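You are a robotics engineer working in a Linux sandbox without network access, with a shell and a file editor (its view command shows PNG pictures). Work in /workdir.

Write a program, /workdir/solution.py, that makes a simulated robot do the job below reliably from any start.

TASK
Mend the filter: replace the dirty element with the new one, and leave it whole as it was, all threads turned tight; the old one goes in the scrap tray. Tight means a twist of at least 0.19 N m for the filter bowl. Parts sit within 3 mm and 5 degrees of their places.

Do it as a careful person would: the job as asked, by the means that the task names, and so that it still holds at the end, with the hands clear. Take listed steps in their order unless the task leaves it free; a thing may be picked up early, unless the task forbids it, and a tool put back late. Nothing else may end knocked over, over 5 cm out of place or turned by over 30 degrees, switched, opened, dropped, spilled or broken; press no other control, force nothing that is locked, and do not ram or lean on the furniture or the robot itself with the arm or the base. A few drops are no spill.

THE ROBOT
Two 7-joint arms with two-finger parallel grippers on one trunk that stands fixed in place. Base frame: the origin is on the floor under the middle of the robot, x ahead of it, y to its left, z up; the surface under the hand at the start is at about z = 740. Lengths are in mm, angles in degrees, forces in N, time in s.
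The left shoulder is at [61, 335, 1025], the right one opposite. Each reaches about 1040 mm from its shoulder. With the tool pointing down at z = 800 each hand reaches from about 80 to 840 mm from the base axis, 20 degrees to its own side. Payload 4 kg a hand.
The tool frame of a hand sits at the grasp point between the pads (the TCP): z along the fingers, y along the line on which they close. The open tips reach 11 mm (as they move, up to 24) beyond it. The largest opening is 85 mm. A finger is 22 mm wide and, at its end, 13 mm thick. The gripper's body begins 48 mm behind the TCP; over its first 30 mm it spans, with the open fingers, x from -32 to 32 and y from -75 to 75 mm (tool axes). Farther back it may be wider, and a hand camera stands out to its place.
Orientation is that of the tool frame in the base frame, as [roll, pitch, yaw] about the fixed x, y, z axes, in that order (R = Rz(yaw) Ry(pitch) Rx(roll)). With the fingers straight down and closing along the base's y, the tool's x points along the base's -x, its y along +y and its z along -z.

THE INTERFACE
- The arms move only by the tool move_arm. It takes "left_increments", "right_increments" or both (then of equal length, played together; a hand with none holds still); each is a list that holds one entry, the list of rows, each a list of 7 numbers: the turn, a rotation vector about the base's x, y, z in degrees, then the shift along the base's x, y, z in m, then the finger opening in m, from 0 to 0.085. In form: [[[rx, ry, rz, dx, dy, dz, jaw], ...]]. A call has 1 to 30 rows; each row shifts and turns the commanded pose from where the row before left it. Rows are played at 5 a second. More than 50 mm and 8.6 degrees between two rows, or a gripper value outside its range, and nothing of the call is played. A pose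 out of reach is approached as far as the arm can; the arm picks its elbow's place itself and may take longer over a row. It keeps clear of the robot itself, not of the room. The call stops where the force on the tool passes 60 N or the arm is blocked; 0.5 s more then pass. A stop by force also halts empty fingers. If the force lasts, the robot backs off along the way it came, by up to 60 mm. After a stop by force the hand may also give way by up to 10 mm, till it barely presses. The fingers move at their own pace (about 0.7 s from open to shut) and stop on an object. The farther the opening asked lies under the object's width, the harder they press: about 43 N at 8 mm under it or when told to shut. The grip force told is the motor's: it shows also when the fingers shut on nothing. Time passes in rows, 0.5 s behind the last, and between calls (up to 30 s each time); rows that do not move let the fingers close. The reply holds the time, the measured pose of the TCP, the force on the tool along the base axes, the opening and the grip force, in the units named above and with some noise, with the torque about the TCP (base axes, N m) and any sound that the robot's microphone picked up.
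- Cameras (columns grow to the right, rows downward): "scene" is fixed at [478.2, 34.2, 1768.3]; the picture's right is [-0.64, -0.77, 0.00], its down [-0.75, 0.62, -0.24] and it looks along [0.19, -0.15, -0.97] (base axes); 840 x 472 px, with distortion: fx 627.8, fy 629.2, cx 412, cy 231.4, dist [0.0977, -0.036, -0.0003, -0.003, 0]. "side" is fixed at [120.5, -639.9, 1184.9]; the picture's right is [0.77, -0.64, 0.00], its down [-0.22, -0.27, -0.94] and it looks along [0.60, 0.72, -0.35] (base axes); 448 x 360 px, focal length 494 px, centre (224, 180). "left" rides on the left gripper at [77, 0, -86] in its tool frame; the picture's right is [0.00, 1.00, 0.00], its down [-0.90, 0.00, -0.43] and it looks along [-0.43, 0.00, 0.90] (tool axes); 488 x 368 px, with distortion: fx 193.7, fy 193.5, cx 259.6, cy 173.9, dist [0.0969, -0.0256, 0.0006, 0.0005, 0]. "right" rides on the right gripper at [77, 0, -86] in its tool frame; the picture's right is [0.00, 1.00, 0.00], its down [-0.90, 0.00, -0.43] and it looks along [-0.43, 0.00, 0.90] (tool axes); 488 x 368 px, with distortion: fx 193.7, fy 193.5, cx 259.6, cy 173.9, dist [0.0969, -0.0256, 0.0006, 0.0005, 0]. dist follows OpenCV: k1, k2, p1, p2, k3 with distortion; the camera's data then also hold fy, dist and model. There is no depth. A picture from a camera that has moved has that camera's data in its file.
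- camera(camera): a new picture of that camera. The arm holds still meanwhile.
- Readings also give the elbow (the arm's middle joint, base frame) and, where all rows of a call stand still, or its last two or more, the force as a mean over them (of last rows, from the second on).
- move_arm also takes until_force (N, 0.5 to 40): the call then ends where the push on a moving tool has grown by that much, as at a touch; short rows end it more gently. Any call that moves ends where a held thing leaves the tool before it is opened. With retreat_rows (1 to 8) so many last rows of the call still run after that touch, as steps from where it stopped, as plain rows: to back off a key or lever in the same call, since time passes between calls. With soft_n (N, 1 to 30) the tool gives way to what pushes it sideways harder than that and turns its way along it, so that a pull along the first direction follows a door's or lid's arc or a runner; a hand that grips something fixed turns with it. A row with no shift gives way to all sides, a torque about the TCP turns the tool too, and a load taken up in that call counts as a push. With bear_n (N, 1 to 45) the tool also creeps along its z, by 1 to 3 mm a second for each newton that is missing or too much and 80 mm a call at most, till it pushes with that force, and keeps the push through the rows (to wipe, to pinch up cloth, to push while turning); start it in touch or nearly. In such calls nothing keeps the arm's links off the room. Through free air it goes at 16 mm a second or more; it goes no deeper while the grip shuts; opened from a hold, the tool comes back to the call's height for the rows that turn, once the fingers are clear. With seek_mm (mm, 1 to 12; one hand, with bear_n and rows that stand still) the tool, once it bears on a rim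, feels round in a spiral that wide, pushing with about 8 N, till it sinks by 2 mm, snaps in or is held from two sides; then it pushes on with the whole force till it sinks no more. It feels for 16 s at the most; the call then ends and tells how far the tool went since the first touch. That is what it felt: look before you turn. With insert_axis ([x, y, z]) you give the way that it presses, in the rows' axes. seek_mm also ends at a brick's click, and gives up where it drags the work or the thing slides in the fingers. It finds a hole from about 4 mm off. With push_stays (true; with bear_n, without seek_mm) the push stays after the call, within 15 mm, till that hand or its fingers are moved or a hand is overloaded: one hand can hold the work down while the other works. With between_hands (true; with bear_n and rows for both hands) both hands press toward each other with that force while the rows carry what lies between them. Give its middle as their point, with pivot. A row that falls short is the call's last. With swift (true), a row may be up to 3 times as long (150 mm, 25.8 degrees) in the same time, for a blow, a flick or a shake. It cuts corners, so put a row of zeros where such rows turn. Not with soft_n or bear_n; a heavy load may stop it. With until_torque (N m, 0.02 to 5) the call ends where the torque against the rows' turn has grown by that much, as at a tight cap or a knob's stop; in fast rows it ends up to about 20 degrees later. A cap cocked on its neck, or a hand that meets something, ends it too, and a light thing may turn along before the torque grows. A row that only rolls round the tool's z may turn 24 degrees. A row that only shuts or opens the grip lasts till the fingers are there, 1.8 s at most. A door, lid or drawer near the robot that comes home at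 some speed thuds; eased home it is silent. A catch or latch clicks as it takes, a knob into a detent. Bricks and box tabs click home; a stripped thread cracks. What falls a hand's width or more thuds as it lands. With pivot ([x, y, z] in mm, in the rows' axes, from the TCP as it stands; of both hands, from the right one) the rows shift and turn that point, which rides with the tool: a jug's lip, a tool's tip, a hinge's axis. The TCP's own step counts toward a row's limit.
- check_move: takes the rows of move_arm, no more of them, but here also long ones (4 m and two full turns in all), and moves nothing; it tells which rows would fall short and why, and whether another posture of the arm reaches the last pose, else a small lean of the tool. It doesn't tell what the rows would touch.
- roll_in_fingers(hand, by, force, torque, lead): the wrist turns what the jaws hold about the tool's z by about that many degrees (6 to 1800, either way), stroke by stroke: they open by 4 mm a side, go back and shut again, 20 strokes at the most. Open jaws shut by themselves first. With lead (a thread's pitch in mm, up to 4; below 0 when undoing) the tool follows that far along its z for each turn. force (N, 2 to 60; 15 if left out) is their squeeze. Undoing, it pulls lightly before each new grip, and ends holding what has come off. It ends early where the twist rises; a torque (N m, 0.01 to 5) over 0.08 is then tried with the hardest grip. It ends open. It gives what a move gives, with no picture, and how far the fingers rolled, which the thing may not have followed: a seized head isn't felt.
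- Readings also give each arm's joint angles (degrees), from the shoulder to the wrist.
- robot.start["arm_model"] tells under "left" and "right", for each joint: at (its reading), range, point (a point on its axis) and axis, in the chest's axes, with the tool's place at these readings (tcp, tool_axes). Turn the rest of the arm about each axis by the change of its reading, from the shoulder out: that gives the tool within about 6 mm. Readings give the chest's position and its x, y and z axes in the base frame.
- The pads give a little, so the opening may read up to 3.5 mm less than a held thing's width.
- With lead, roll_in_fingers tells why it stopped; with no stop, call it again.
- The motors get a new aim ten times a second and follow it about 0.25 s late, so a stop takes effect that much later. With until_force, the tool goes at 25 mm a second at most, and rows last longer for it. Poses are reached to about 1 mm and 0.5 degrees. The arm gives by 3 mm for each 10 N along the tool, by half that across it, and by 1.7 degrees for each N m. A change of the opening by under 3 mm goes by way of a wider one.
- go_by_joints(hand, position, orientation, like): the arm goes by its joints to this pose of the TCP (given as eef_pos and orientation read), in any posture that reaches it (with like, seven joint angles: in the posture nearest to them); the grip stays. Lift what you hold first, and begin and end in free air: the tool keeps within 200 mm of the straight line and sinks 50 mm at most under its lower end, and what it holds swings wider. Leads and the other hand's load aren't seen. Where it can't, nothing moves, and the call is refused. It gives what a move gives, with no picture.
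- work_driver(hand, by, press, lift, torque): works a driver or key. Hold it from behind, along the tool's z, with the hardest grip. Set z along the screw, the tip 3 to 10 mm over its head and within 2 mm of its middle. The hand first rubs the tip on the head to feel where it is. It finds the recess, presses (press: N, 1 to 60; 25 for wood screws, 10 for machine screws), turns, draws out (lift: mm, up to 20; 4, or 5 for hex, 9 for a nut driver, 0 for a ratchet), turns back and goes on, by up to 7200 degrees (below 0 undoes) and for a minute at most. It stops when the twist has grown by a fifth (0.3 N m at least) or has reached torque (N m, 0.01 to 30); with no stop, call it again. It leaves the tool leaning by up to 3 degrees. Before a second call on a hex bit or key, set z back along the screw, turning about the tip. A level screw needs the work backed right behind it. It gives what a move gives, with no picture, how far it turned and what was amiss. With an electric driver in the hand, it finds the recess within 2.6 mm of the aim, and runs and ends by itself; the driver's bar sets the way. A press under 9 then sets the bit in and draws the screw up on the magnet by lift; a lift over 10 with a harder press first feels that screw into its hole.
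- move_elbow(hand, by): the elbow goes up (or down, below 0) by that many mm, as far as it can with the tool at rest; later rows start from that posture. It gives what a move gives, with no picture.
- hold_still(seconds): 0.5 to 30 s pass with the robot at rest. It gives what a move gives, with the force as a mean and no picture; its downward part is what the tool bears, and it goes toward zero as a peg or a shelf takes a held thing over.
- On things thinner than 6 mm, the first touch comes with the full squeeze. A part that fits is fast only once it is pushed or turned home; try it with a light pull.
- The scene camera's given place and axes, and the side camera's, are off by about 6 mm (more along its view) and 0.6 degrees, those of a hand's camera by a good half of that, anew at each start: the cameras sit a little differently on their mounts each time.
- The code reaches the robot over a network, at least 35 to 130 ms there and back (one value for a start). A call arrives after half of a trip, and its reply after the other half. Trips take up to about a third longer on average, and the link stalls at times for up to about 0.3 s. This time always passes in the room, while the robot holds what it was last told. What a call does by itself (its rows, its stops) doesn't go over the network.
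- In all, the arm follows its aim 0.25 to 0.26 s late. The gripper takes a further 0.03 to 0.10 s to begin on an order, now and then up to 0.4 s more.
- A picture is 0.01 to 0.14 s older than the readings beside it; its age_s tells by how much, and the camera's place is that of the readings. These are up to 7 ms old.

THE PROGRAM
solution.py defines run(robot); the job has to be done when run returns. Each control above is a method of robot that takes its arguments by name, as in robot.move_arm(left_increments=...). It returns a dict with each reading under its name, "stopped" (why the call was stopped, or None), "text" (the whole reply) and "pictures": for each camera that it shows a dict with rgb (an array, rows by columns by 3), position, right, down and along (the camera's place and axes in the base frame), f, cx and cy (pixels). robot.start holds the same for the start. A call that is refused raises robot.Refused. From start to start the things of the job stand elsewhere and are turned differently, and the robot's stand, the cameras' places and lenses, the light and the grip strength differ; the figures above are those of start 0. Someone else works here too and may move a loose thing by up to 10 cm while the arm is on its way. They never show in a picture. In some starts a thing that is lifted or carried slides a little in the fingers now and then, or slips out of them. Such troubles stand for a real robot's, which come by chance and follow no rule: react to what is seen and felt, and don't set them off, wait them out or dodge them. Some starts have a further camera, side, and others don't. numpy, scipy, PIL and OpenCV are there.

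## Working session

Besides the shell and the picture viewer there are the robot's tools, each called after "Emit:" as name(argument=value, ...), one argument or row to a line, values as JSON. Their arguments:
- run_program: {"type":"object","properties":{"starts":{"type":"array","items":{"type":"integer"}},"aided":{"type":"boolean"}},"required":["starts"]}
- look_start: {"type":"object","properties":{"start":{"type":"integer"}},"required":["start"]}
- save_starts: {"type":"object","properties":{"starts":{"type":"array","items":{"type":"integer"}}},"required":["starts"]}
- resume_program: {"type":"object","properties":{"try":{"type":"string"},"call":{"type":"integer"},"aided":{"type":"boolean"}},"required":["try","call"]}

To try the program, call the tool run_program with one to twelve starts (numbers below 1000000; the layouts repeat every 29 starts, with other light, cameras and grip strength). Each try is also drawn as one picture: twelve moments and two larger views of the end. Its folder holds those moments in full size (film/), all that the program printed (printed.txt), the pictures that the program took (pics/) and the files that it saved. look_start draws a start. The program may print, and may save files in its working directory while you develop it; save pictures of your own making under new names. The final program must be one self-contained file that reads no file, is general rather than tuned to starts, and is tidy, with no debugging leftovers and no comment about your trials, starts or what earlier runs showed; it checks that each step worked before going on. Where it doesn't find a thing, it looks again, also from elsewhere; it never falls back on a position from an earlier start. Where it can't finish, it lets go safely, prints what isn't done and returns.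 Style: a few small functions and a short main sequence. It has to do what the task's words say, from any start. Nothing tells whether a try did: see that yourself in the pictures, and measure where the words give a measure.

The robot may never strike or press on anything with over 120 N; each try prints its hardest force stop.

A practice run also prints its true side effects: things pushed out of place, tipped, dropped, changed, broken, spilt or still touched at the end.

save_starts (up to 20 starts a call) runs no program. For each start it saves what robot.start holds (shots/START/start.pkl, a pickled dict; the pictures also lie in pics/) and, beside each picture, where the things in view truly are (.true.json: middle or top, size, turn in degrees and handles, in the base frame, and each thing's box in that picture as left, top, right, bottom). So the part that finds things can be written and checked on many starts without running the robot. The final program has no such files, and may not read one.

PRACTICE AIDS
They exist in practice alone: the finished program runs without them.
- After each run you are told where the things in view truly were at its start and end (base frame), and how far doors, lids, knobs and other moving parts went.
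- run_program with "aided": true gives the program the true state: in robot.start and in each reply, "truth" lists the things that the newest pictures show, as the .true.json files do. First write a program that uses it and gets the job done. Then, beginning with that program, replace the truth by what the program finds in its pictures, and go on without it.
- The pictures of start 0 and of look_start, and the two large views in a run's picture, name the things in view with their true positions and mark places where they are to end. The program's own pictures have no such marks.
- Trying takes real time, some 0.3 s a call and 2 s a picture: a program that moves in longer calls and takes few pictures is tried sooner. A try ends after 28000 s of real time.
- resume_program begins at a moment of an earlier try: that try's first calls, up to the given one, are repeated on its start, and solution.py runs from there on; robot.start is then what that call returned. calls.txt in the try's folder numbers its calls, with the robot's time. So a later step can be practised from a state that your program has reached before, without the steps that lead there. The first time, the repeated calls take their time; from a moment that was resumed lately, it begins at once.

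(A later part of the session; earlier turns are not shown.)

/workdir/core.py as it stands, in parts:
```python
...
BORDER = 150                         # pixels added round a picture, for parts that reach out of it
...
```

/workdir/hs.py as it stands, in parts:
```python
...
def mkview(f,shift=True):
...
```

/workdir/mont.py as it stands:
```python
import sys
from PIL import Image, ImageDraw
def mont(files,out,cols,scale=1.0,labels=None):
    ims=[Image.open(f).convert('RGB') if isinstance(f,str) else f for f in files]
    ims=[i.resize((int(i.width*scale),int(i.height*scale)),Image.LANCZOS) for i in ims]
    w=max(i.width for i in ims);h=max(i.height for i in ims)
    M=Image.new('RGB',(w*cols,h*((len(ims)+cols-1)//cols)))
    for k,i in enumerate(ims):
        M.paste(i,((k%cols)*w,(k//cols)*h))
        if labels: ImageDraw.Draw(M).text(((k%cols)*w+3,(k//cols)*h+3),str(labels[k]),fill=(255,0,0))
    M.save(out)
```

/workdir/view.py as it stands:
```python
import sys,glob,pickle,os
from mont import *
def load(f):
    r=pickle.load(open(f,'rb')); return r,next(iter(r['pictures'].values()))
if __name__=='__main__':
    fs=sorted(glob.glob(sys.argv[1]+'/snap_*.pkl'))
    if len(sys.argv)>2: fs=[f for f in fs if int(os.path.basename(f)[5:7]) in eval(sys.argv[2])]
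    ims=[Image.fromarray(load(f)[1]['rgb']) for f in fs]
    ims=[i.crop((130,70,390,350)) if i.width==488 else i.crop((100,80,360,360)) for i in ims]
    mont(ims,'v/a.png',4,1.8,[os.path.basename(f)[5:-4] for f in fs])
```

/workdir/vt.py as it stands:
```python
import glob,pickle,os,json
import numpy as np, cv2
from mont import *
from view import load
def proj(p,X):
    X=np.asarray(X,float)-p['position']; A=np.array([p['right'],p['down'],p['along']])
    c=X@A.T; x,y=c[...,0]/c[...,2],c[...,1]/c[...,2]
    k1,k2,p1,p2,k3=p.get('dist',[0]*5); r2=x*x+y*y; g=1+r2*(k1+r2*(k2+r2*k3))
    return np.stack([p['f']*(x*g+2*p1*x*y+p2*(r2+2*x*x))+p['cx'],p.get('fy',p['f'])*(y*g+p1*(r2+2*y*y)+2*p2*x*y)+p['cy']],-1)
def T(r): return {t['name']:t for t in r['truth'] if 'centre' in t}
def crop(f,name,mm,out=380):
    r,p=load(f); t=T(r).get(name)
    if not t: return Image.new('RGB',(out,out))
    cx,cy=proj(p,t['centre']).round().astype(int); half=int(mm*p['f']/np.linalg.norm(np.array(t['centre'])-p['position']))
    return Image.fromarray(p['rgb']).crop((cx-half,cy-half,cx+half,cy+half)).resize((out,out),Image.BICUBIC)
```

```bash
cd /workdir && sed -n 430,900p core.py
```

```text
        """Set down whatever is held, then release it."""
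        if self.grip is not None:
            self.grip = None
            self.feel(BENCH + 20 - self.tcp[2])
        self.release()

    def release(self):
        """Free the fingers, back off upwards and open wide."""
        self.grip = None
        if self.jaw == 0 and self.read("grip_width") > 3:
            self.set_jaw(min(85, self.read("grip_width") + 22))
        if self.tcp[2] < TRAVEL:
            self.move(min(100, TRAVEL - self.tcp[2]))
        self.set_jaw(85)

    def view(self):
        half = self.read("grip_width") / 2
        gripper = [box((-20, 20), (-45, 45), (-75, -54))]
        for side in (1, -1):
            gripper += [box((-12, 12), side * np.array([half - 1, half + 17]), (-20, 26 - half ** 2 / 150)),
                        box((-19, 19), side * np.array([half + 4, 80]), (-60, -12))]
        picture = self.robot.camera(camera=self.side)["pictures"][self.side]
        return View(picture, self.tcp, self.axes @ self.camera_shift,
                    [self.tcp + corners @ self.axes.T for corners in gripper])

    def watch(self, part):
        """Look how the held part sits in the fingers now; returns the view."""
        view, before, axes = self.view(), self.held, self.axes
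        pinch = before.foot + part.grip_height * before.axis

        def slid(x, drop, swing):
            axis = turned(axes[:, 1] * (swing + 1.5 * x[3])) @ before.axis
            return Pose(pinch + axes @ (x[:3] * [1, 0.3, 1]) - drop * UP - part.grip_height * axis, axis)
        guess = max(itertools.product(range(0, 48, 4), (0, -15, 15, -30, 30)),
                    key=lambda g: view.match(part, slid(np.zeros(4), *g), True))
        fits = [view.fit(part, lambda x: slid(x, *start), 4, rounds=2, held=True) for start in {(0, 0), (guess[0], 0), guess}]
        score, pose = max(fits, key=lambda fit: fit[0] + 0.5 * fit[1].axis @ before.axis)
        if score < 0.5:
            raise Trouble(f"the {part.name} is not seen in the fingers")
        self.grip = Pose(axes.T @ (pose.foot - self.tcp) * [1, 0, 1], axes.T @ pose.axis)  # the fingers centre it
        return view

    def stances(self, grip, pose):
        """The stances in which a part held in this grip has this pose."""
        lean = np.degrees(np.arctan2(-grip.axis[0], -grip.axis[2]))
        if tilt(pose) < 12:
            options = [(self.yaw_for(pose.foot, twist), lean) for twist in range(35, 300, 15)]
        else:
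            options = [(nearest_turn(bearing(way * pose.axis), self.yaw_for(pose.foot, 180)), lean - way * tilt(pose))
                       for way in (1, -1)]
        return [Stance(pose.foot - tool_axes(yaw, lean) @ grip.foot, yaw, lean) for yaw, lean in options]

    def strain(self, stance):
        """Cost of how far the stance lies outside the arm's easy range, and of its earlier failures."""
        axes, worst = tool_axes(stance.yaw, stance.lean), 0
        for tcp in (stance.tcp, at_height(stance.tcp, TRAVEL + 3)):
            wrist = tcp - 310 * axes[:, 2] - self.shoulder
            reach, out = np.linalg.norm(wrist), heading(bearing(wrist))
            elbow = np.arccos(np.clip((314 ** 2 + reach ** 2 - 421 ** 2) / (628 * reach), -1, 1))
            pitch = np.arcsin(wrist[2] / reach) - elbow
            forearm, under = np.cos(pitch) * out + np.sin(pitch) * UP, np.sin(pitch) * out - np.cos(pitch) * UP
            hinge = np.cross(forearm, axes[:, 2])
            twist = self.sign * np.degrees(np.arctan2(-hinge @ axes[:, 0], hinge @ axes[:, 1]))
            twist = nearest_turn(twist, self.sign * (stance.yaw - self.yaw_for(tcp, 0)))
            sideways = np.array([tcp[1], wrist[1] + self.shoulder[1]])
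            upper_arm = np.degrees(np.arcsin((wrist[2] - 314 * forearm[2]) / 421))
            worst = max(worst, reach - 724, 380 - reach, upper_arm - 80, abs(twist - 180) - 152,
                        self.lane[0] - sideways.min(), sideways.max() - self.lane[1],
                        100 * (0.15 - under @ axes[:, 2]), 100 * (-0.35 - forearm @ axes[:, 2]))
        return 3 * worst + 30 * sum(apart(stance.tcp, old.tcp) < 25 and abs(stance.yaw - old.yaw) < 20
                                    and abs(stance.lean - old.lean) < 12 for old in self.failed)


# ---------------------------------------------------------------- the job

class Job:
    def __init__(self, robot):
        self.robot = robot
        self.arms = [Arm(robot, "left"), Arm(robot, "right")]
        self.arm = self.arms[0]        # the arm at work
        self.turner = None             # the arm that turns the bowl
        self.seat = self.pipe = None   # the filter's seat and the line of its fittings
        self.tray = self.bench = None
        self.poses = {}                # where each part was last seen

    def use(self, arm):
        for other in self.arms:
            if other is not arm:
                other.park()
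        self.arm = arm
        return arm

    # ------------------------------------------------------------ finding

    def overviews(self):
        """Views of the bench: from the scene camera, round the filter, from the hands, and all once more."""
        left, right = self.arms
        tour = [(self.turner, at_height(self.seat, TRAVEL), twist) for twist in (50, 140, 230) if self.turner]
        tour += [(arm, np.array([500.0, y, 1020]), 45) for arm, y in ((left, 150), (right, -100), (right, -320))]
        for turn in (0, 45):
            for arm in self.arms:
                arm.park()
            yield View(self.robot.camera(camera="scene")["pictures"]["scene"], AHEAD)
            for arm, place, twist in tour:
                with contextlib.suppress(OutOfReach):
                    self.use(arm).travel(Stance(place, arm.yaw_for(place, twist + turn), 0))
                yield arm.view()

    def survey(self):
        """Find the filter, the tray, the new element and the bare bench."""
        for view in self.overviews():
            if self.seat is None:
                self.seat, self.pipe = view.filter_head()
            if self.seat is not None:
                self.bench = self.bench or view.bare_bench(self.seat)
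                self.tray = self.tray or view.tray_rim(self.seat)
                self.poses[BOWL] = self.poses[DIRTY] = Pose(self.seat, UP)
                self.poses[NEW] = self.poses.get(NEW) or self.spot(view, NEW, self.seat, 420)
                if self.tray and self.poses[NEW]:
                    return
        raise Trouble("the filter, the tray and the new element are not all in sight")

    def belief(self, view, part, score, pose):
        """The score of a match, lowered where the part cannot be so or it looks like the other element."""
        centre = middle(part, pose)
        ground = SEAT if apart(centre, self.seat) < 45 else BENCH
        twin = part is not BOWL and self.poses.get(NEW if part is DIRTY else DIRTY)
        behind = centre[0] - self.seat[0]  # the leaflet there shows pictures of the parts
        if (not -8 < centre[2] - half_height(part, pose.axis) - ground < 40 or not -230 < behind < 300
                or twin and np.linalg.norm(centre - middle(part, twin)) < 22):
            return 0, pose
        return score * ramp(view.kinship(part, pose), 0.1, 0.55) * (1 if behind < 170 else 0.82), pose

    def spot(self, view, part, around, span):
        """The part's pose in this view, on the filter or near the given point, or None."""
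        fits = [*view.search(part, around, span, BENCH)]
        fits += [view.fit(part, lambda x: Pose(self.seat + rise * UP + x, UP), 3, rounds=2) for rise in (0, 25)]
        if part is not BOWL:
            fits += view.search(part, self.seat, 50, SEAT)
        score, pose = max((self.belief(view, part, *fit) for fit in fits), key=first)

        def propped(x):
            axis = turned(3 * x[3:] @ square_to(pose.axis)) @ pose.axis
            return Pose(middle(part, pose) + 2 * x[:3] - axis * part.length / 2, axis)
        if view.close and 0.3 < score < 0.75:
            free = self.belief(view, part, *view.fit(part, propped, 5, rounds=4))
            if free[0] > max(0.7, score + 0.12):
                score, pose = free
        self.score = score
        return pose if score > 0.6 else None

    def find(self, part):
        """Where the part was last seen, else where it shows in the overviews."""
        if not self.poses[part]:
            sightings = (self.spot(view, part, self.seat, 420) for view in self.overviews())
            self.poses[part] = next(filter(None, sightings), None)
        if not self.poses[part]:
            raise Lost(f"the {part.name} is not in sight")
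        return self.poses[part]

    def look_again(self, part, around):
        self.poses[part] = self.spot(self.arm.view(), part, around, 170)
        return self.poses[part]

    # ------------------------------------------------------------ places to put a part

    def on_filter(self, part, arm, view=None):
        return self.seat

    def in_tray(self, part, arm, view=None):
        self.tray = view and view.tray_rim(self.seat) or self.tray
        return at_height(self.tray[0], BENCH + 4)

    def in_the_open(self, part, arm, view=None):
        """A place on the bench beside the filter, in reach and with room all round."""
        if view and part is not NEW and self.poses[NEW]:
            self.poses[NEW] = self.spot(view, NEW, self.poses[NEW].foot, 130) or self.poses[NEW]
        cells, room = self.bench
        room = np.minimum(room, clearance(cells, self.obstacles(part)))
        too_far = np.maximum(apart(cells, arm.shoulder) - 690, 0)
        return cells[np.argmax(np.minimum(room, 120) - 0.2 * apart(cells, self.seat) - 3 * too_far)]

    def obstacles(self, but):
        """Rods (end, end, radius, top) that cover the filter head, the tray and the other parts."""
        seat, pipe, side = self.seat, self.pipe, np.cross(UP, self.pipe)
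        rods = [(seat, seat, 22, SEAT + 10), (seat, seat, 7, SEAT + 29), (seat - 62 * pipe, seat + 62 * pipe, 7, SEAT - 12),
                (seat - 20 * side, seat + 20 * side, 38, BENCH + 4)]
        rods += [(seat + s * side - 36 * pipe, seat + s * side + 36 * pipe, 9, SEAT) for s in range(-30, 31, 15)]
        floor, rim = at_height(self.tray[0], 0), [at_height(corner, 0) for corner in cv2.boxPoints(self.tray)]
        rods += [(floor, floor, 60, BENCH)] + [(rim[i - 1], rim[i], 4, BENCH + 35) for i in range(4)]
        return rods + [(pose.foot, pose.foot + part.length * pose.axis, part.radius,
                        middle(part, pose)[2] + half_height(part, pose.axis))
                       for part, pose in self.poses.items() if pose and part is not but]

    # ------------------------------------------------------------ planning

    def cost(self, arm, stance, hand, rods):
        """How hard and cramped the stance is for the arm."""
        points = stance.tcp + hand @ tool_axes(stance.yaw, stance.lean).T
        gap = clearance(points, rods).min()
        leaflet = points[:, 0] - self.seat[0] - 110 - 0.4 * (points[:, 2] - BENCH)  # it leans away behind the filter
        return (arm.strain(stance) + BLOCKED * (gap < 1.5) + max(0, 10 - gap) + 0.1 * abs(stance.lean)
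                + 10 * max(0, BENCH + 1 - points[:, 2].min()) + 0.3 * max(0, leaflet.max()))

    def best_stance(self, arm, part, grip, pose):
        """(cost, stance) of the best way to hold the part in this grip at this pose."""
        hand, rods = hand_points(2 * part.radius + 18), self.obstacles(part)
        handy = arm.yaw if arm.grip else arm.yaw_for(pose.foot, EASY_TWIST)
        return min(((self.cost(arm, stance, hand, rods) + 0.005 * abs(stance.yaw - handy), stance)
                    for stance in arm.stances(grip, pose)), key=first)

    def goals(self, part, arm, place):
        """(place, axis) for the part's next move, and a second best to move it on from."""
        if tilt(self.poses[part]) < 40:
            return [(place, UP), (self.in_the_open, UP)]
        across = heading(arm.yaw_for(self.in_the_open(part, arm), 90))
        return [(place, across) if part is DIRTY else (self.in_the_open, UP), (self.in_the_open, across)]

    def plans(self, part, arm, place):
        """(total cost, plan) for each grip that the arm can take on the part, and each goal."""
        pose = self.poses[part]
        lying = tilt(pose) >= 40
        ends = [pose, Pose(pose.foot + part.length * pose.axis, -pose.axis)] if lying and part is not BOWL else [pose]
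        goals = [(goal, resting(part, goal(part, arm), axis)) for goal, axis in self.goals(part, arm, place)]
        for lean in (-90, -75, -65, -55, 25, 35, 45, 90) if lying else (0, 15, 25, 35, -15, -25):
            axis = tool_axes(0, lean).T @ UP
            grip = Pose(-part.grip_height * axis + [0, 0, 28 - part.radius if lying else 0], axis)
            cost, stance = min((self.best_stance(arm, part, grip, end) for end in ends), key=first)
            for rank, (goal, there) in enumerate(goals):
                total = cost + self.best_stance(arm, part, grip, there)[0] + 40 * rank + (arm is not self.arm)
                yield total, Plan(cost, arm, grip, stance, goal, there.axis)

    def plan(self, part, place, arms):
        """The best way for one of the arms to pick the part and take it towards its place."""
        return min((option for arm in arms for option in self.plans(part, arm, place)), key=first)[1]

    # ------------------------------------------------------------ handling

    def hover(self, arm, part, stance):
        pose = self.poses[part]
        top = middle(part, pose)[2] + half_height(part, pose.axis)
        arm.jaw = 85
        self.use(arm).travel(stance._replace(tcp=at_height(stance.tcp, max(top + 45, SEAT + 82))))

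    def approach(self, part, place):
        """Hover over the part until a close look agrees with the last one; returns the plan for it."""
        for _ in range(6):
            guess = self.find(part)
            plan = self.plan(part, place, self.arms)
            self.hover(plan.arm, part, plan.stance)
            pose = self.look_again(part, guess.foot)
            if not pose:
                plan.arm.failed.append(plan.stance)
            elif np.linalg.norm(middle(part, pose) - middle(part, guess)) < 15 and abs(pose.axis @ guess.axis) > 0.97:
                closer = self.plan(part, place, [plan.arm])
                if abs(closer.stance.lean - plan.stance.lean) < 15:
                    return closer
        raise Trouble(f"the {part.name} is not found at rest")

    def reach_down(self, arm, stance, opening):
        """Line the hand up over the stance and sink to it by touch."""
        above = stance._replace(tcp=at_height(stance.tcp, arm.tcp[2]))
        arm.travel(above)
        arm.jaw = opening
        arm.go(above, within=1.5)
        if arm.feel(stance.tcp[2] - arm.tcp[2]) and arm.tcp[2] > stance.tcp[2] + 4:
            arm.failed.append(stance)
            raise Trouble("the fingers met something on their way down")

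    def pick(self, part, plan):
        arm = plan.arm
        self.reach_down(arm, plan.stance, 2 * part.radius + 18)
        arm.set_jaw(0)
        if abs(arm.read("grip_width") - 2 * part.radius + 1) > 5:
            arm.failed.append(plan.stance)
            raise Trouble(f"the fingers missed the {part.name}")
        arm.grip = plan.grip
        if arm.feel(8, force=12):
            raise Trouble(f"the {part.name} does not lift")

    def lift(self, part, height):
        """Raise the held part above this height, watching that it comes along."""
        arm = self.arm
        for _ in range(3):
            arm.move(max(0, height + part.grip_height - arm.tcp[2], height - arm.held.foot[2]), step=15, rests=2)
            arm.watch(part)
            if arm.grip.foot @ -arm.grip.axis > part.grip_height + 22:
                raise Trouble(f"the {part.name} hangs by its tip")
            if arm.held.foot[2] > height - 4:
                return

    def put(self, part, place, axis):
        """Carry the held part over the others to its place, lower it by touch and let go."""
        arm, point = self.arm, place(part, self.arm)
        clear = max(top for *_, top in self.obstacles(part)) + 14
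        self.lift(part, clear)
        for _ in range(5):
            stance = self.best_stance(arm, part, arm.grip, resting(part, point, axis))[1]
            with contextlib.suppress(OutOfReach):
                arm.cross(stance._replace(tcp=stance.tcp + (clear - point[2]) * UP), step=30, within=1)
            point = place(part, arm, arm.watch(part))
            goal = resting(part, point, axis)
            if apart(arm.held.foot, goal.foot) < (1.5 if place == self.on_filter else 25) and arm.held.axis @ axis > 0.997:
                break
        if not arm.feel(goal.foot[2] - arm.held.foot[2] - 12):
            raise Trouble(f"nothing bears the {part.name}")
        if part is NEW and place == self.on_filter and arm.held.foot[2] > SEAT + 15:
            arm.watch(part)
            if arm.held.foot[2] > SEAT + 15:  # it stands on the spigot's tip
                arm.move(rests=3, bear_n=8, seek_mm=7, insert_axis=[0, 0, -1])
        arm.release()
        return self.look_again(part, goal.foot) or self.poses.update({part: goal})

    def nudge(self, part):
        """Slide a lying part along its length, out from where the fingers cannot get round it."""
        centre, rods, options = middle(part, self.poses[part]), self.obstacles(part), []
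        for arm, way, turn in itertools.product(self.arms, (0, 180), (0, 90, 180, 270)):
            angle = bearing(self.poses[part].axis) + way
            push = heading(angle)
            start = at_height(centre - (part.length / 2 + 22) * push, BENCH + 31)
            stance = Stance(start, nearest_turn(angle + turn, arm.yaw_for(start, 170)), 0)
            ahead = at_height(centre, BENCH + 8) + np.outer([20, 45, 70], push) + part.length / 2 * push
            cost = sum(self.cost(arm, stance._replace(tcp=start + far * push), hand_points(0), rods) for far in (0, 0, 35, 70))
            options.append((cost - np.minimum(clearance(ahead, [rod for rod in rods if rod[3] > BENCH + 8]), 40).sum(), arm, stance, push))
        _, arm, stance, push = min(options, key=first)
        self.hover(arm, part, stance)
        self.reach_down(arm, stance, 0)
        arm.play(np.zeros((16, 3)), 70 * push, 0, until_force=6)
        arm.play(np.zeros((1, 3)), -8 * push, 1)
        arm.release()
        self.look_again(part, centre)

    def bring(self, part, place, done):
        """Get the part to its place until done(pose) is seen to hold, whatever slips or is moved."""
        why, set_down = f"the {part.name} does not stay in its place", True
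        for _ in range(14):
            try:
                if part is BOWL and place != self.on_filter and apart(self.find(part).foot, self.seat) < 6:
                    self.unscrew()
                    pose = self.put(part, place, UP)
                else:
                    plan = self.approach(part, place)
                    if done(self.poses[part]) and (set_down or plan.cost > BLOCKED / 2):
                        return
                    if plan.cost > BLOCKED and tilt(self.poses[part]) >= 40:
                        self.nudge(part)
                        continue
                    self.pick(part, plan)
                    set_down = False
                    pose = self.put(part, plan.place, plan.axis)
                set_down = True
                if pose and done(pose):
                    return
            except Lost:
                raise
            except Trouble as trouble:
                why = trouble
                self.arm.let_go()
                self.look_again(part, self.arm.tcp)
        raise Trouble(why)

    # ------------------------------------------------------------ the thread

    def stroke_ends(self):
        return sorted(self.turner.yaw_for(self.seat, twist) for twist in (50, 50 + STROKE))

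    def grasp_bowl(self, yaw):
        """Shut the fingers on the bowl where it stands on the filter."""
        arm = self.use(self.turner)
        stance = Stance(self.seat + (BOWL.grip_height + 4) * UP, yaw, 0)
        if np.linalg.norm(arm.tcp - stance.tcp) > 15:
            above = Stance(at_height(self.seat, TRAVEL - 4), arm.yaw_for(self.seat, EASY_TWIST), 0)
            arm.jaw = 75
            arm.travel(above)
            arm.raise_elbow()
            arm.go(above)
            if arm.feel(stance.tcp[2] - arm.tcp[2]):
                raise Trouble("the fingers met something above the bowl")
        arm.set_jaw(68)
        arm.move(turn=yaw - arm.yaw, rests=0)
        arm.go(stance, within=1)
        arm.set_jaw(0)
        if abs(arm.read("grip_width") - 51) > 5:
            raise Trouble("the fingers missed the bowl")
        return arm

    def find_axis(self):
        """Feel the filter's axis by gripping the bowl crosswise, and set both hand cameras by it."""
        self.turner = min(self.arms, key=lambda arm: apart(arm.shoulder, self.seat))
        sightings = []
        for arm in sorted(self.arms, key=lambda arm: arm is self.turner):
            self.hover(arm, BOWL, self.plan(BOWL, self.on_filter, [arm]).stance)
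            view = arm.view()
            score, pose = view.fit(BOWL, lambda x: Pose(self.seat + [*(2 * x), 0], UP), 2, rounds=2)
            self.seat = pose.foot
            score, pose = view.fit(BOWL, lambda x: Pose(self.seat + x, UP), 3, rounds=2)
            if score < 0.65:
                raise Trouble("the bowl is not seen from close by")
            sightings.append((arm, arm.axes, pose.foot))
        for _ in range(3):
            before = self.seat
            for turn in (90, 0):
                arm = self.grasp_bowl(self.stroke_ends()[0] + turn)
                across = arm.axes[:, 1]
                self.seat = at_height(self.seat + (arm.tcp - self.seat) @ across * across, SEAT)
            if apart(self.seat, before) < 3:
                break
        for arm, axes, seen in sightings:
            arm.camera_shift = axes.T @ (self.seat - seen)
        self.poses[BOWL] = self.poses[DIRTY] = Pose(self.seat, UP)

    def unscrew(self):
        """Turn the bowl anticlockwise until a light pull lifts it; ends holding it."""
        for _ in range(9):
            arm = self.grasp_bowl(self.stroke_ends()[0])
            if arm.move(PITCH * STROKE / 360, STROKE):
                raise Trouble("the bowl does not turn")
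            height = arm.tcp[2]
            arm.feel(9, force=6)
            if arm.tcp[2] > height + 5:
                arm.grip = Pose(np.array([0.0, 0.0, BOWL.grip_height]), -UP)
                return
        raise Trouble("the bowl does not come off")

    def screw_down(self):
        """Turn the bowl clockwise until it stops, then tighten; true if it went far and is tight."""
        start = self.stroke_ends()[1]
        self.grasp_bowl(start - 90)
        angle = 0
        for stroke in range(9):
            arm = self.grasp_bowl(start)
            if stroke == 0:
                arm.feel(-8)
                arm.move(-1.5, rests=0)
            stopped = arm.move(-PITCH * STROKE / 360, -STROKE, turn_step=15, rests=0, until_torque=0.2)
            angle += start - arm.yaw
            if stopped:
                break
        torque = 0
        while angle > 720 and torque < 0.5 and start - arm.yaw < STROKE + 15:
            arm.move(turn=-3, turn_step=1.5, rests=2)
            torque = max(torque, arm.read("moment")[2])
        arm.release()
        return torque > 0.28

    # ------------------------------------------------------------ the steps

    def take_bowl_off(self):
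        def set_aside(pose):
            return tilt(pose) < 12 and pose.foot[2] < BENCH + 8 and clearance(pose.foot[None], self.obstacles(BOWL)) > 45
        self.bring(BOWL, self.in_the_open, set_aside)

    def scrap_dirty_element(self):
        def scrapped(pose):
            centre = middle(DIRTY, pose)
            return cv2.pointPolygonTest(cv2.boxPoints(self.tray), tuple(centre[:2]), True) > 12 and centre[2] < BENCH + 43
        self.bring(DIRTY, self.in_tray, scrapped)

    def seat_new_element(self):
        self.bring(NEW, self.on_filter, lambda pose: tilt(pose) < 12 and np.linalg.norm(pose.foot - self.seat) < 8)

    def put_bowl_on(self):
        def on_thread(pose):
            return tilt(pose) < 12 and apart(pose.foot, self.seat) < 6 and pose.foot[2] < SEAT + 18
        for attempt in range(3):
            if attempt:
                self.take_bowl_off()
                self.seat_new_element()
            self.bring(BOWL, self.on_filter, on_thread)
            if self.screw_down():
                return
```

```bash
cd /workdir && cat dbg.py d1.py mk.sh hs.py t6.py ov.py; ls runs | tail -20
```

```text
# ======== practice wrapper
import pickle, time, traceback, zlib
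_LOG=open('log.txt','w',buffering=1)
def _log(*a): print(*a,file=_LOG)
def _f(x):
    if isinstance(x,Pose): return f"[{' '.join('%.1f'%v for v in x.foot)} t{tilt(x):.0f} h{bearing(x.axis):.0f}]"
    if isinstance(x,Stance): return f"<{' '.join('%.0f'%v for v in x.tcp)} y{x.yaw:.0f} l{x.lean:.0f}>"
    if isinstance(x,Part): return x.name
    if isinstance(x,Arm): return x.side
    if hasattr(x,'__self__'): return x.__name__
    if isinstance(x,tuple): return '('+' '.join(_f(v) for v in x)+')'
    if isinstance(x,(float,np.floating)): return '%.2f'%x
    if x is None or isinstance(x,(bool,np.bool_,int)): return str(x)
    return ''
_S=dict(n=0,pics=0,truth={},clock=0,job=None,drops=0,forced=0)
_NAMES={'bowl':'filter bowl'}
def _tr(part):
    t=_S['truth'].get(_NAMES.get(part.name,part.name)); return t and (np.array(t['centre']),t['tilt'])
class _Robot:
    def __init__(s,robot): s.r=robot; s.start=robot.start; s.Refused=robot.Refused
    def camera(s,camera):
        r=s.r.camera(camera=camera); _S['n']+=1; _S['pics']+=1
        if 'truth' in r: _S['truth']={t['name']:t for t in r['truth'] if 'centre' in t}
        j=_S['job']; arm=[a for a in j.arms if a.side==camera]
        r2=dict(r); r2['state']=dict(seat=j.seat,shift=arm and arm[0].camera_shift,reply=arm and {k:v for k,v in arm[0].reply.items() if k!='pictures'})
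        if SAVE: pickle.dump(r2,open(f"snap_{_S['pics']:02d}_{camera}_x.pkl",'wb'))
        _log(f"#{_S['n']} pic {_S['pics']} {camera}"); return r
    def move_arm(s,**k):
        h='left' if 'left_increments' in k else 'right'
        k=_sabotage(s,h,k)
        r=s.r.move_arm(**k); _S['n']+=1; _S['clock']=r['clock']
        _log(f"#{_S['n']} {h[0]} t={r['clock']} n={len(k[h+'_increments'][0])} p={r[h+'_eef_pos']} F={r[h+'_contact_force']} Mz={r[h+'_moment'][2]} w={r[h+'_grip_width']} j={[round(v) for v in r[h+'_joint angles']]} el={r[h+'_elbow'][1]:.0f} {(r['stopped'] or '')[:75]}{'SHORT' if 'out of reach' in r['text'] else ''}".replace(', ',','))
        _S['el']=max(_S.get('el',0),r['left_elbow'][1]); _S['j2']=min(_S.get('j2',99),r[h+'_joint angles'][1])
        return r
    def move_elbow(s,**k):
        h=k['hand']; r=s.r.move_elbow(**k); _S['n']+=1
        _log(f"#{_S['n']} elbow t={r['clock']} p={r[h+'_eef_pos']} el={r[h+'_elbow']} j={[round(v) for v in r[h+'_joint angles']]} {r['stopped']}"); return r
DROP={}
def _sabotage(s,h,k):
    j=_S['job']; rows=k[h+'_increments'][0]
    if not DROP or j.arm.grip is None or len(rows)<5 or len(k)>1 or not any(abs(r[3])+abs(r[4])>.004 for r in rows): return k
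    if 'rng' not in _S: _S['rng']=np.random.default_rng(zlib.crc32(s.start['pictures']['scene']['rgb'].tobytes())+SEED); _S['seen']=set()
    key=_S['part']
    if key in _S['seen']: return k
    _S['seen'].add(key)
    if _S['rng'].random()>DROP.get(key,0): return k
    i=int(_S['rng'].integers(0,len(rows)-2)); rows=[list(r) for r in rows]
    for r in rows[i:i+2]: r[6]=(j.arm.read('grip_width')+14)/1000
    rows+=[[0]*7]*3; _log('!! SABOTAGE',key,i,len(rows)); print('drop',key,end='; ')
    return {h+'_increments':[rows[:30]]}
SEED=0
SAVE=True
def _wrap(cls,name,show=False):
    f=getattr(cls,name)
    def g(self,*a,**k):
        t=time.process_time()
        if name=='put': _S['part']=a[0].name.split()[0]+('2' if a[1]==self.on_filter and a[0] is BOWL else '')
        try: r=f(self,*a,**k)
        except Trouble as e:
            if not hasattr(e,'seen'): e.seen=1; _log('!! TROUBLE',name,e); print(f"#{_S['n']} {str(e).replace('the ','')[:24]}",end='; ')
            raise
        x=''
        if name=='spot' and _tr(a[1]): c,tl=_tr(a[1]); x=f" s={self.score:.2f} TRUE {c} t{tl}"+(f" err {(middle(a[1],r)-c).round(1)}" if r else '')
        if name=='watch':
            x=_f(self.held)+f" depth {self.grip.foot@-self.grip.axis:.1f}"
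            if _tr(a[0]): c,tl=_tr(a[0]); x+=f" TRUE t{tl} err {(middle(a[0],self.held)-c).round(1)}"
        _log('  >',name,*[_f(v) for v in a],'->',_f(r),x,'cpu %.1f'%(time.process_time()-t))
        return r
    g.__name__=name; setattr(cls,name,g)
for _n in 'spot plan pick put unscrew screw_down find_axis survey approach nudge'.split(): _wrap(Job,_n)
for _n in ['watch']: _wrap(Arm,_n)
_init=Job.__init__
def _i(self,robot): _init(self,robot); _S['job']=self
Job.__init__=_i
_run=run
def run(robot):
    try: _run(_Robot(robot))
    except Exception: print(traceback.format_exc()[-900:])
    print(f"calls {_S['n']} pics {_S['pics']} t {_S['clock']} el {_S['el']:.0f} j2 {_S['j2']:.0f} cpu {time.process_time():.0f}")
DROP=dict(dirty=1,new=1)
#!/bin/bash
cat core.py "$@" > solution.py
"""offline harness: Views from snaps"""
from vt import *
import core
from core import *
from th import tool
KEY={BOWL:'filter bowl',NEW:'new element',DIRTY:'dirty element'}
class FakeRobot:
    def __init__(s,r,start): s.r=r; s.start=start
    def camera(s,camera): return s.r
def seat_of(run):
    for f in sorted(glob.glob(run+'/snap_*.pkl')):
        r,p=load(f)
        if 'truth' not in r: continue
        t=T(r)
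        if 'filter bowl' in t: return np.array([*t['filter bowl']['centre'][:2],SEAT])
_seat={};_shift={}
def mkview(f,shift=True):
    r,p=load(f); run=os.path.dirname(f); side=next(iter(r['pictures']))
    if run not in _seat: _seat[run]=seat_of(run)
    if side=='scene': return r,View(p,AHEAD),None,_seat[run]
    if 'state' in r: rep=r['state']['reply']; sh=r['state']['shift']
    else:
        pos,R,w=tool(f,p); rep={side+'_eef_pos':pos,side+'_orientation':R.as_euler('xyz',degrees=True),side+'_grip_width':w}
        sh=np.zeros(3)
        if shift:
            if (run,side) not in _shift:
                _shift[run,side]=sh
                ks=glob.glob(f'{run}/snap_*_{side}_knob.pkl')
                if ks:
                    _,v,a,seat=mkview(ks[0],False); s,q=v.fit(BOWL,lambda x:Pose(seat+x,UP),3,rounds=3)
                    _shift[run,side]=a.axes.T@(seat-q.foot)
            sh=_shift[run,side]
    arm=Arm(FakeRobot(r,rep),side); arm.camera_shift=sh
    return r,arm.view(),arm,_seat[run]
def job_for(seat):
    j=Job.__new__(Job); j.seat=seat; j.poses={}; j.tray=None; return j
def over(v,part,pose,out=300,im=None):
    pad=getattr(core,'BORDER',0)
    win,sh,_=v.draw(part,pose); m=np.zeros(v.light.shape,np.float32); m[win]=sh[0]+sh[2]
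    if pad: m=m[pad:-pad,pad:-pad]
    im=v.picture['rgb'].copy() if im is None else im
    e=cv2.morphologyEx(np.uint8(m>.5),cv2.MORPH_GRADIENT,np.ones((2,2),np.uint8))>0
    im[e]=(255,200,0); return im
from hs import *
ims=[];lab=[]
for n,ax in ((7,None),(8,None),(12,None),(11,None)):
    f=glob.glob(f'runs/017_start2/snap_{n:02d}*')[0]; r,v,arm,seat=mkview(f); t=T(r)['filter bowl']
    axis=arm.axes@(tool_axes(0,-65).T@UP); c=np.array(t['centre'])
    pose=Pose(c-43.5*axis,axis); s,q=v.fit(BOWL,lambda x:Pose(pose.foot+x[:3],turned(arm.axes[:,1]*x[3])@axis),4,2,True)
    print(n,t['tilt'],round(tilt(pose)),'%.2f'%v.match(BOWL,pose,True),'%.2f'%s,round(tilt(q)),(middle(BOWL,q)-c).round(1))
    im=over(v,BOWL,pose); u=v.unhidden[BORDER:-BORDER,BORDER:-BORDER]==0; im[u,0]=np.maximum(im[u,0],80)
    ims.append(Image.fromarray(im)); lab.append(str(n))
mont(ims,'v/a.png',4,.95,lab)
import sys,glob,pickle,os
from mont import *
from view import load
fs=sorted(glob.glob(sys.argv[1]+'/snap_*.pkl'))
if len(sys.argv)>2: fs=[f for f in fs if int(os.path.basename(f)[5:7]) in eval(sys.argv[2])]
ims=[Image.fromarray(load(f)[1]['rgb']) for f in fs]
mont(ims,'v/a.png',int(sys.argv[3]) if len(sys.argv)>3 else 3,float(sys.argv[4]) if len(sys.argv)>4 else 1.0,[os.path.basename(f)[5:-4] for f in fs])
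016_start11
016_start14
016_start23
016_start3
016_start4
016_start5
017_start0
017_start1
017_start2
017_start6
017_start7
017_start8
018_start1
018_start10
018_start12
018_start13
018_start15
018_start2
018_start8
018_start9
```

```bash
cd /workdir && sed -n 898,925p core.py; grep -E "^  >|!!| pic " runs/018_start12/log.txt | cut -c1-220 | sed -n 1,70p
```

```text
            self.bring(BOWL, self.on_filter, on_thread)
            if self.screw_down():
                return
        raise Trouble("the bowl does not screw down tight")

    def clear_hands(self):
        """Set down what is held and draw both hands back, as far as they can go."""
        for arm in self.arms:
            with contextlib.suppress(Trouble, self.robot.Refused):
                if not arm.parked:
                    arm.let_go()
                    arm.park()


def run(robot):
    job = Job(robot)
    steps = [job.survey, job.find_axis, job.take_bowl_off, job.scrap_dirty_element,
             job.seat_new_element, job.put_bowl_on]
    try:
        while steps:
            steps[0]()
            steps.pop(0)
    except (Trouble, robot.Refused) as trouble:
        print(f"Not done: {', '.join(step.__name__.replace('_', ' ') for step in steps)} ({trouble})")
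    job.clear_hands()
#6 pic 1 scene
  > spot  new element  420 -> [585.7 -170.1 740.0 t0 h0]  s=0.88 TRUE [ 589. -170.  771.] t0 err [-3.3 -0.1  0. ] cpu 1.8
  > survey -> None  cpu 4.2
  > plan bowl on_filter  -> (1.65 left [12.2 0.0 45.4 t165 h180] <682 -41 827 y34 l15> on_filter )  cpu 0.8
#8 pic 2 left
  > plan bowl on_filter  -> (0.00 right [0.0 0.0 47.0 t180 h0] <682 -41 827 y-70 l-0> on_filter )  cpu 0.9
#11 pic 3 right
  > find_axis -> None  cpu 2.7
  > unscrew -> None  cpu 0.1
#58 pic 4 right
  > watch bowl ->  [683.9 -39.8 861.5 t1 h-25] depth 41.6 TRUE t0 err [-0.5 -0.1  5. ] cpu 0.9
#60 pic 5 right
  > watch bowl ->  [722.8 -241.4 855.9 t0 h-132] depth 41.5 TRUE t1 err [-0.3  0.5  5.4] cpu 0.5
  > spot  new element  130 -> None  s=0.10 TRUE [ 589. -170.  771.] t0 cpu 0.6
#65 pic 6 right
  > spot  bowl  170 -> [722.5 -242.5 740.0 t0 h0]  s=0.82 TRUE [ 723. -242.  783.] t0 err [-0.5 -0.5  0.5] cpu 2.0
  > put bowl in_the_open  -> [722.5 -242.5 740.0 t0 h0]  cpu 4.1
  > plan dirty element in_tray  -> (3.75 left [10.9 0.0 40.6 t165 h180] <685 -40 822 y34 l15> in_tray )  cpu 1.0
#70 pic 7 left
  > spot  dirty element  170 -> [684.0 -41.0 781.3 t0 h0]  s=0.83 TRUE [685. -40. 811.] t0 err [-1.  -1.   1.3] cpu 0.8
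  > plan dirty element in_tray  -> (2.43 left [10.9 0.0 40.6 t165 h180] <684 -41 823 y34 l15> in_tray )  cpu 0.5
  > approach dirty element in_tray -> (2.43 left [10.9 0.0 40.6 t165 h180] <684 -41 823 y34 l15> in_tray )  cpu 2.4
  > pick dirty element (2.43 left [10.9 0.0 40.6 t165 h180] <684 -41 823 y34 l15> in_tray ) -> None  cpu 0.0
#77 pic 8 left
  > watch dirty element ->  [686.4 -38.6 841.4 t0 h-146] depth 42.1 TRUE t0 err [1.2 0.3 0.4] cpu 0.4
!! SABOTAGE dirty 6 13
!! TROUBLE put the part slipped out of the fingers
#81 pic 9 left
  > spot  dirty element  170 -> [686.8 239.8 740.0 t0 h0]  s=0.80 TRUE [685. 237. 775.] t180 err [ 1.8  2.8 -4. ] cpu 0.3
  > plan dirty element in_tray  -> (0.00 left [0.0 0.0 42.0 t180 h0] <687 240 782 y86 l-0> in_tray )  cpu 1.5
#84 pic 10 left
  > spot  dirty element  170 -> [685.9 238.5 740.0 t0 h0]  s=0.82 TRUE [685. 237. 775.] t180 err [ 0.9  1.5 -4. ] cpu 0.3
  > plan dirty element in_tray  -> (0.00 left [0.0 0.0 42.0 t180 h0] <686 238 782 y86 l-0> in_tray )  cpu 0.8
  > approach dirty element in_tray -> (0.00 left [0.0 0.0 42.0 t180 h0] <686 238 782 y86 l-0> in_tray )  cpu 2.6
  > pick dirty element (0.00 left [0.0 0.0 42.0 t180 h0] <686 238 782 y86 l-0> in_tray ) -> None  cpu 0.0
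#90 pic 11 left
  > watch dirty element ->  [686.0 236.8 846.4 t0 h-94] depth 37.1 TRUE t179 err [-0.  -0.3  0.4] cpu 0.5
#93 pic 12 left
  > watch dirty element ->  [687.6 197.1 842.1 t0 h-67] depth 36.7 TRUE t179 err [-0.4 -0.   1.1] cpu 0.5
#98 pic 13 left
  > spot  dirty element  170 -> [688.8 197.1 740.0 t0 h0]  s=0.81 TRUE [688. 197. 775.] t180 err [ 0.8  0.1 -4. ] cpu 0.3
  > put dirty element in_tray  -> [688.8 197.1 740.0 t0 h0]  cpu 1.4
  > plan new element on_filter  -> (0.00 right [0.0 0.0 42.0 t180 h0] <586 -170 782 y-78 l-0> on_filter )  cpu 1.7
#103 pic 14 right
  > spot  new element  170 -> [588.4 -170.3 740.0 t0 h0]  s=0.90 TRUE [ 589. -170.  771.] t0 err [-0.6 -0.3  0. ] cpu 1.1
  > plan new element on_filter  -> (0.00 right [0.0 0.0 42.0 t180 h0] <588 -170 782 y-78 l-0> on_filter )  cpu 0.9
  > approach new element on_filter -> (0.00 right [0.0 0.0 42.0 t180 h0] <588 -170 782 y-78 l-0> on_filter )  cpu 3.8
  > pick new element (0.00 right [0.0 0.0 42.0 t180 h0] <588 -170 782 y-78 l-0> on_filter ) -> None  cpu 0.0
#110 pic 15 right
  > watch new element ->  [588.7 -169.3 845.5 t0 h91] depth 37.4 TRUE t0 err [-0.3  1.   4.5] cpu 0.5
!! SABOTAGE new 1 11
!! TROUBLE put the part slipped out of the fingers
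#114 pic 16 right
  > spot  new element  170 -> None  s=0.04 TRUE [ 647. -360.  756.] t90 cpu 0.3
#116 pic 17 scene
  > spot  new element  420 -> [674.5 -352.9 755.5 t90 h-170]  s=0.75 TRUE [ 647. -360.  756.] t90 err [-3.1  2.  -0.5] cpu 1.4
  > plan new element on_filter  -> (1.86 right [-40.6 0.0 23.4 t105 h0] <658 -356 768 y-170 l15> in_the_open )  cpu 1.2
#119 pic 18 right
  > spot  new element  170 -> [617.9 -362.9 755.5 t90 h9]  s=0.81 TRUE [ 647. -360.  756.] t90 err [ 1.5  1.9 -0.5] cpu 0.4
  > plan new element on_filter  -> (1.87 right [-40.6 0.0 23.4 t105 h0] <663 -356 768 y-171 l15> in_the_open )  cpu 0.6
  > approach new element on_filter -> (1.87 right [-40.6 0.0 23.4 t105 h0] <663 -356 768 y-171 l15> in_the_open )  cpu 3.8
  > pick new element (1.87 right [-40.6 0.0 23.4 t105 h0] <663 -356 768 y-171 l15> in_the_open ) -> None  cpu 0.0
#125 pic 19 right
  > watch new element ->  [619.0 -363.6 876.9 t91 h9] depth 43.3 TRUE t90 err [3.6 0.2 5.4] cpu 1.1
#128 pic 20 right
  > watch new element ->  [602.5 -333.3 841.2 t2 h105] depth 42.8 TRUE t1 err [-0.8  4.8  4.1] cpu 0.5
#133 pic 21 right
  > spot  new element  170 -> [604.6 -332.5 740.0 t0 h0]  s=0.84 TRUE [ 603. -337.  771.] t0 err [1.6 4.5 0. ] cpu 0.3
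  > put new element in_the_open  -> [604.6 -332.5 740.0 t0 h0]  cpu 2.1
  > plan new element on_filter  -> (0.00 right [0.0 0.0 42.0 t180 h0] <605 -332 782 y-95 l-0> on_filter )  cpu 1.7
```

```bash
cd /workdir && grep -E "^  >|!!| pic " runs/018_start12/log.txt | cut -c1-220 | sed -n 70,95p; python3 ov.py runs/018_start12 "[15,19,20,23,24,26]" 3 1.0
```

```text
  > plan new element on_filter  -> (0.00 right [0.0 0.0 42.0 t180 h0] <605 -332 782 y-95 l-0> on_filter )  cpu 1.7
#140 pic 22 right
  > spot  new element  170 -> [602.7 -337.1 740.0 t0 h0]  s=0.84 TRUE [ 603. -337.  771.] t0 err [-0.3 -0.1  0. ] cpu 0.4
  > plan new element on_filter  -> (0.00 right [0.0 0.0 42.0 t180 h0] <603 -337 782 y-95 l-0> on_filter )  cpu 0.9
  > approach new element on_filter -> (0.00 right [0.0 0.0 42.0 t180 h0] <603 -337 782 y-95 l-0> on_filter )  cpu 3.1
  > pick new element (0.00 right [0.0 0.0 42.0 t180 h0] <603 -337 782 y-95 l-0> on_filter ) -> None  cpu 0.0
#146 pic 23 right
!! TROUBLE watch the new element is not seen in the fingers
#151 pic 24 right
  > spot  new element  170 -> [603.3 -336.8 740.0 t0 h0]  s=0.84 TRUE [ 604. -337.  771.] t0 err [-0.7  0.2  0. ] cpu 0.2
  > plan new element on_filter  -> (0.00 right [0.0 0.0 42.0 t180 h0] <603 -337 782 y-95 l-0> on_filter )  cpu 1.7
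#153 pic 25 right
  > spot  new element  170 -> [603.5 -336.8 740.0 t0 h0]  s=0.83 TRUE [ 604. -337.  771.] t0 err [-0.5  0.2  0. ] cpu 0.3
  > plan new element on_filter  -> (0.00 right [0.0 0.0 42.0 t180 h0] <603 -337 782 y-95 l-0> on_filter )  cpu 0.7
  > approach new element on_filter -> (0.00 right [0.0 0.0 42.0 t180 h0] <603 -337 782 y-95 l-0> on_filter )  cpu 2.8
  > pick new element (0.00 right [0.0 0.0 42.0 t180 h0] <603 -337 782 y-95 l-0> on_filter ) -> None  cpu 0.0
#159 pic 26 right
!! TROUBLE watch the new element is not seen in the fingers
#164 pic 27 right
  > spot  new element  170 -> [603.3 -336.7 740.0 t0 h0]  s=0.84 TRUE [ 604. -337.  771.] t0 err [-0.7  0.3  0. ] cpu 0.4
  > plan new element on_filter  -> (0.00 right [0.0 0.0 42.0 t180 h0] <603 -337 782 y-95 l-0> on_filter )  cpu 1.8
#166 pic 28 right
  > spot  new element  170 -> [603.3 -337.0 740.0 t0 h0]  s=0.83 TRUE [ 604. -337.  771.] t0 err [-0.7 -0.   0. ] cpu 0.4
  > plan new element on_filter  -> (0.00 right [0.0 0.0 42.0 t180 h0] <603 -337 782 y-95 l-0> on_filter )  cpu 1.1
  > approach new element on_filter -> (0.00 right [0.0 0.0 42.0 t180 h0] <603 -337 782 y-95 l-0> on_filter )  cpu 3.4
  > pick new element (0.00 right [0.0 0.0 42.0 t180 h0] <603 -337 782 y-95 l-0> on_filter ) -> None  cpu 0.0
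```

View /workdir/v/a.png

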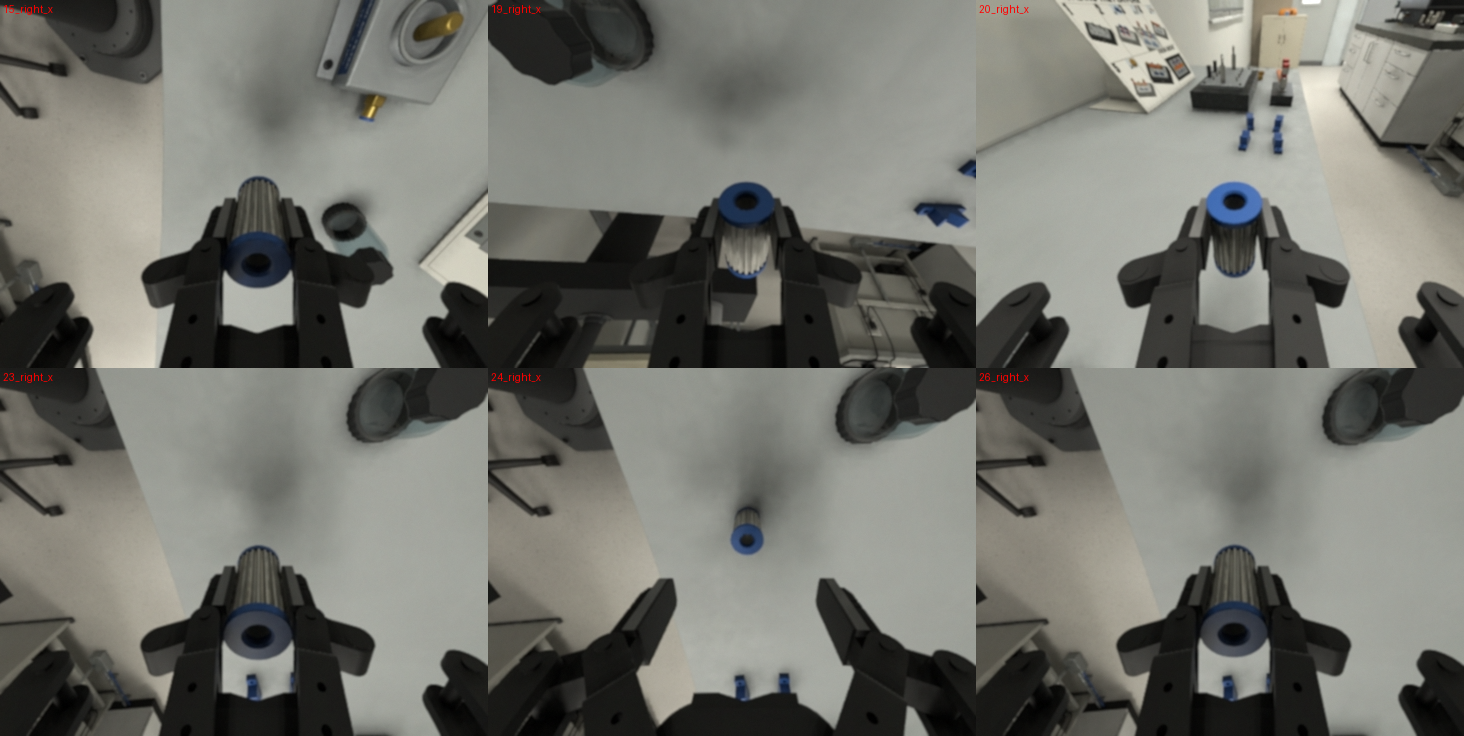

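```bash
cd /workdir && cat > t8.py <<'E'
from hs import *
for f in sys.argv[1:]:
    r,v,arm,seat=mkview(f)
    rgb=v.picture['rgb'].astype(float)
    print(f,'cap',rgb[275:283,245:250].mean((0,1)).round(),rgb[275:283,265:272].mean((0,1)).round(),'bench',rgb[100:120,330:350].mean((0,1)).round(), 'mask',v.masks['blue'][275+BORDER:283+BORDER,245+BORDER:250+BORDER].mean().round(2))
E
python3 t8.py runs/018_start12/snap_{15,23,26}_*; grep -B3 -A2 "TROUBLE watch" runs/018_start1/log.txt | cut -c1-200 | head -20;  grep -E "!!" runs/018_start{8,9,13,2,10}/log.txt | cut -c1-200
```

```text
runs/018_start12/snap_15_right_x.pkl cap [46. 55. 73.] [35. 44. 61.] bench [127. 129. 122.] mask 1.0
runs/018_start12/snap_23_right_x.pkl cap [58. 61. 69.] [52. 56. 66.] bench [150. 152. 145.] mask 0.35
runs/018_start12/snap_26_right_x.pkl cap [75. 78. 86.] [64. 68. 77.] bench [148. 151. 143.] mask 0.09
  > pick new element (0.00 right [0.0 0.0 42.0 t180 h0] <566 -333 782 y-95 l-0> on_filter ) -> None  cpu 0.0
#148 r t=309.0 n=9 p=[566.5,-331.1,884.6] F=[0.5,-0.3,-0.2] Mz=0.03 w=30.0 j=[-16,38,-26,87,18,59,71] el=-404 
#149 pic 22 right
!! TROUBLE watch the new element is not seen in the fingers
#150 r t=315.8 n=30 p=[566.4,-333.2,781.6] F=[-0.3,0.3,-0.5] Mz=-0.02 w=30.0 j=[-14,47,-22,92,23,45,68] el=-407 stopped in row 28 (right hand): the force on the tool changed by as much as
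#151 r t=317.1 n=2 p=[566.3,-332.0,781.5] F=[0.1,-0.5,-0.1] Mz=-0.01 w=51.8 j=[-14,47,-22,92,23,45,67] el=-408 
--
  > pick new element (0.00 right [0.0 0.0 42.0 t180 h0] <566 -333 782 y-95 l-0> on_filter ) -> None  cpu 0.0
#161 r t=335.9 n=9 p=[566.9,-331.8,882.4] F=[0.1,0.1,0.2] Mz=0.02 w=30.1 j=[-16,39,-25,87,18,58,70] el=-406 
#162 pic 25 right
!! TROUBLE watch the new element is not seen in the fingers
#163 r t=343.7 n=30 p=[565.7,-333.0,782.1] F=[-0.4,0.0,1.1] Mz=-0.01 w=30.1 j=[-14,47,-22,93,22,45,67] el=-408 stopped in row 28 (right hand): the force on the tool changed by as much as
#164 r t=345.1 n=2 p=[565.7,-333.0,782.1] F=[1.1,1.0,0.1] Mz=-0.02 w=51.8 j=[-14,47,-22,93,22,45,67] el=-408 
--
  > pick new element (0.00 right [0.0 0.0 42.0 t180 h0] <565 -334 782 y-95 l-0> on_filter ) -> None  cpu 0.0
#174 r t=365.0 n=9 p=[565.0,-332.9,882.7] F=[-0.1,0.3,-0.7] Mz=0.02 w=30.1 j=[-16,38,-25,88,18,58,71] el=-406 
#175 pic 28 right
!! TROUBLE watch the new element is not seen in the fingers
#176 r t=372.6 n=30 p=[565.0,-333.3,781.1] F=[-0.1,0.0,0.2] Mz=-0.01 w=30.1 j=[-14,47,-21,93,22,44,67] el=-405 stopped in row 28 (right hand): the force on the tool changed by as much as
#177 r t=373.9 n=2 p=[565.5,-333.3,781.1] F=[-0.3,0.9,-0.4] Mz=-0.01 w=52.1 j=[-14,47,-21,93,22,44,67] el=-410 
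runs/018_start8/log.txt:!! SABOTAGE dirty 7 14
runs/018_start8/log.txt:!! TROUBLE put the part slipped out of the fingers
runs/018_start8/log.txt:!! SABOTAGE new 0 11
runs/018_start8/log.txt:!! TROUBLE put the part slipped out of the fingers
runs/018_start9/log.txt:!! SABOTAGE dirty 4 14
runs/018_start9/log.txt:!! TROUBLE put the part slipped out of the fingers
runs/018_start9/log.txt:!! SABOTAGE new 2 12
runs/018_start9/log.txt:!! TROUBLE put the part slipped out of the fingers
runs/018_start9/log.txt:!! TROUBLE pick the fingers met something on their way down
runs/018_start9/log.txt:!! TROUBLE pick the fingers met something on their way down
runs/018_start9/log.txt:!! TROUBLE put stopped in row 3 (left hand): the arm was blocked (upper arm on something outside); the commanded pose is now the measured one
runs/018_start13/log.txt:!! SABOTAGE dirty 3 14
runs/018_start13/log.txt:!! TROUBLE put the part slipped out of the fingers
runs/018_start13/log.txt:!! TROUBLE approach the dirty element is not in sight
runs/018_start2/log.txt:!! SABOTAGE dirty 1 14
runs/018_start2/log.txt:!! TROUBLE put the part slipped out of the fingers
runs/018_start2/log.txt:!! TROUBLE put the part slipped out of the fingers
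runs/018_start2/log.txt:!! TROUBLE put the part slipped out of the fingers
runs/018_start2/log.txt:!! SABOTAGE new 3 9
runs/018_start2/log.txt:!! TROUBLE put the part slipped out of the fingers
runs/018_start10/log.txt:!! SABOTAGE dirty 2 14
runs/018_start10/log.txt:!! TROUBLE put the part slipped out of the fingers
runs/018_start10/log.txt:!! SABOTAGE new 8 14
runs/018_start10/log.txt:!! TROUBLE put the part slipped out of the fingers
```

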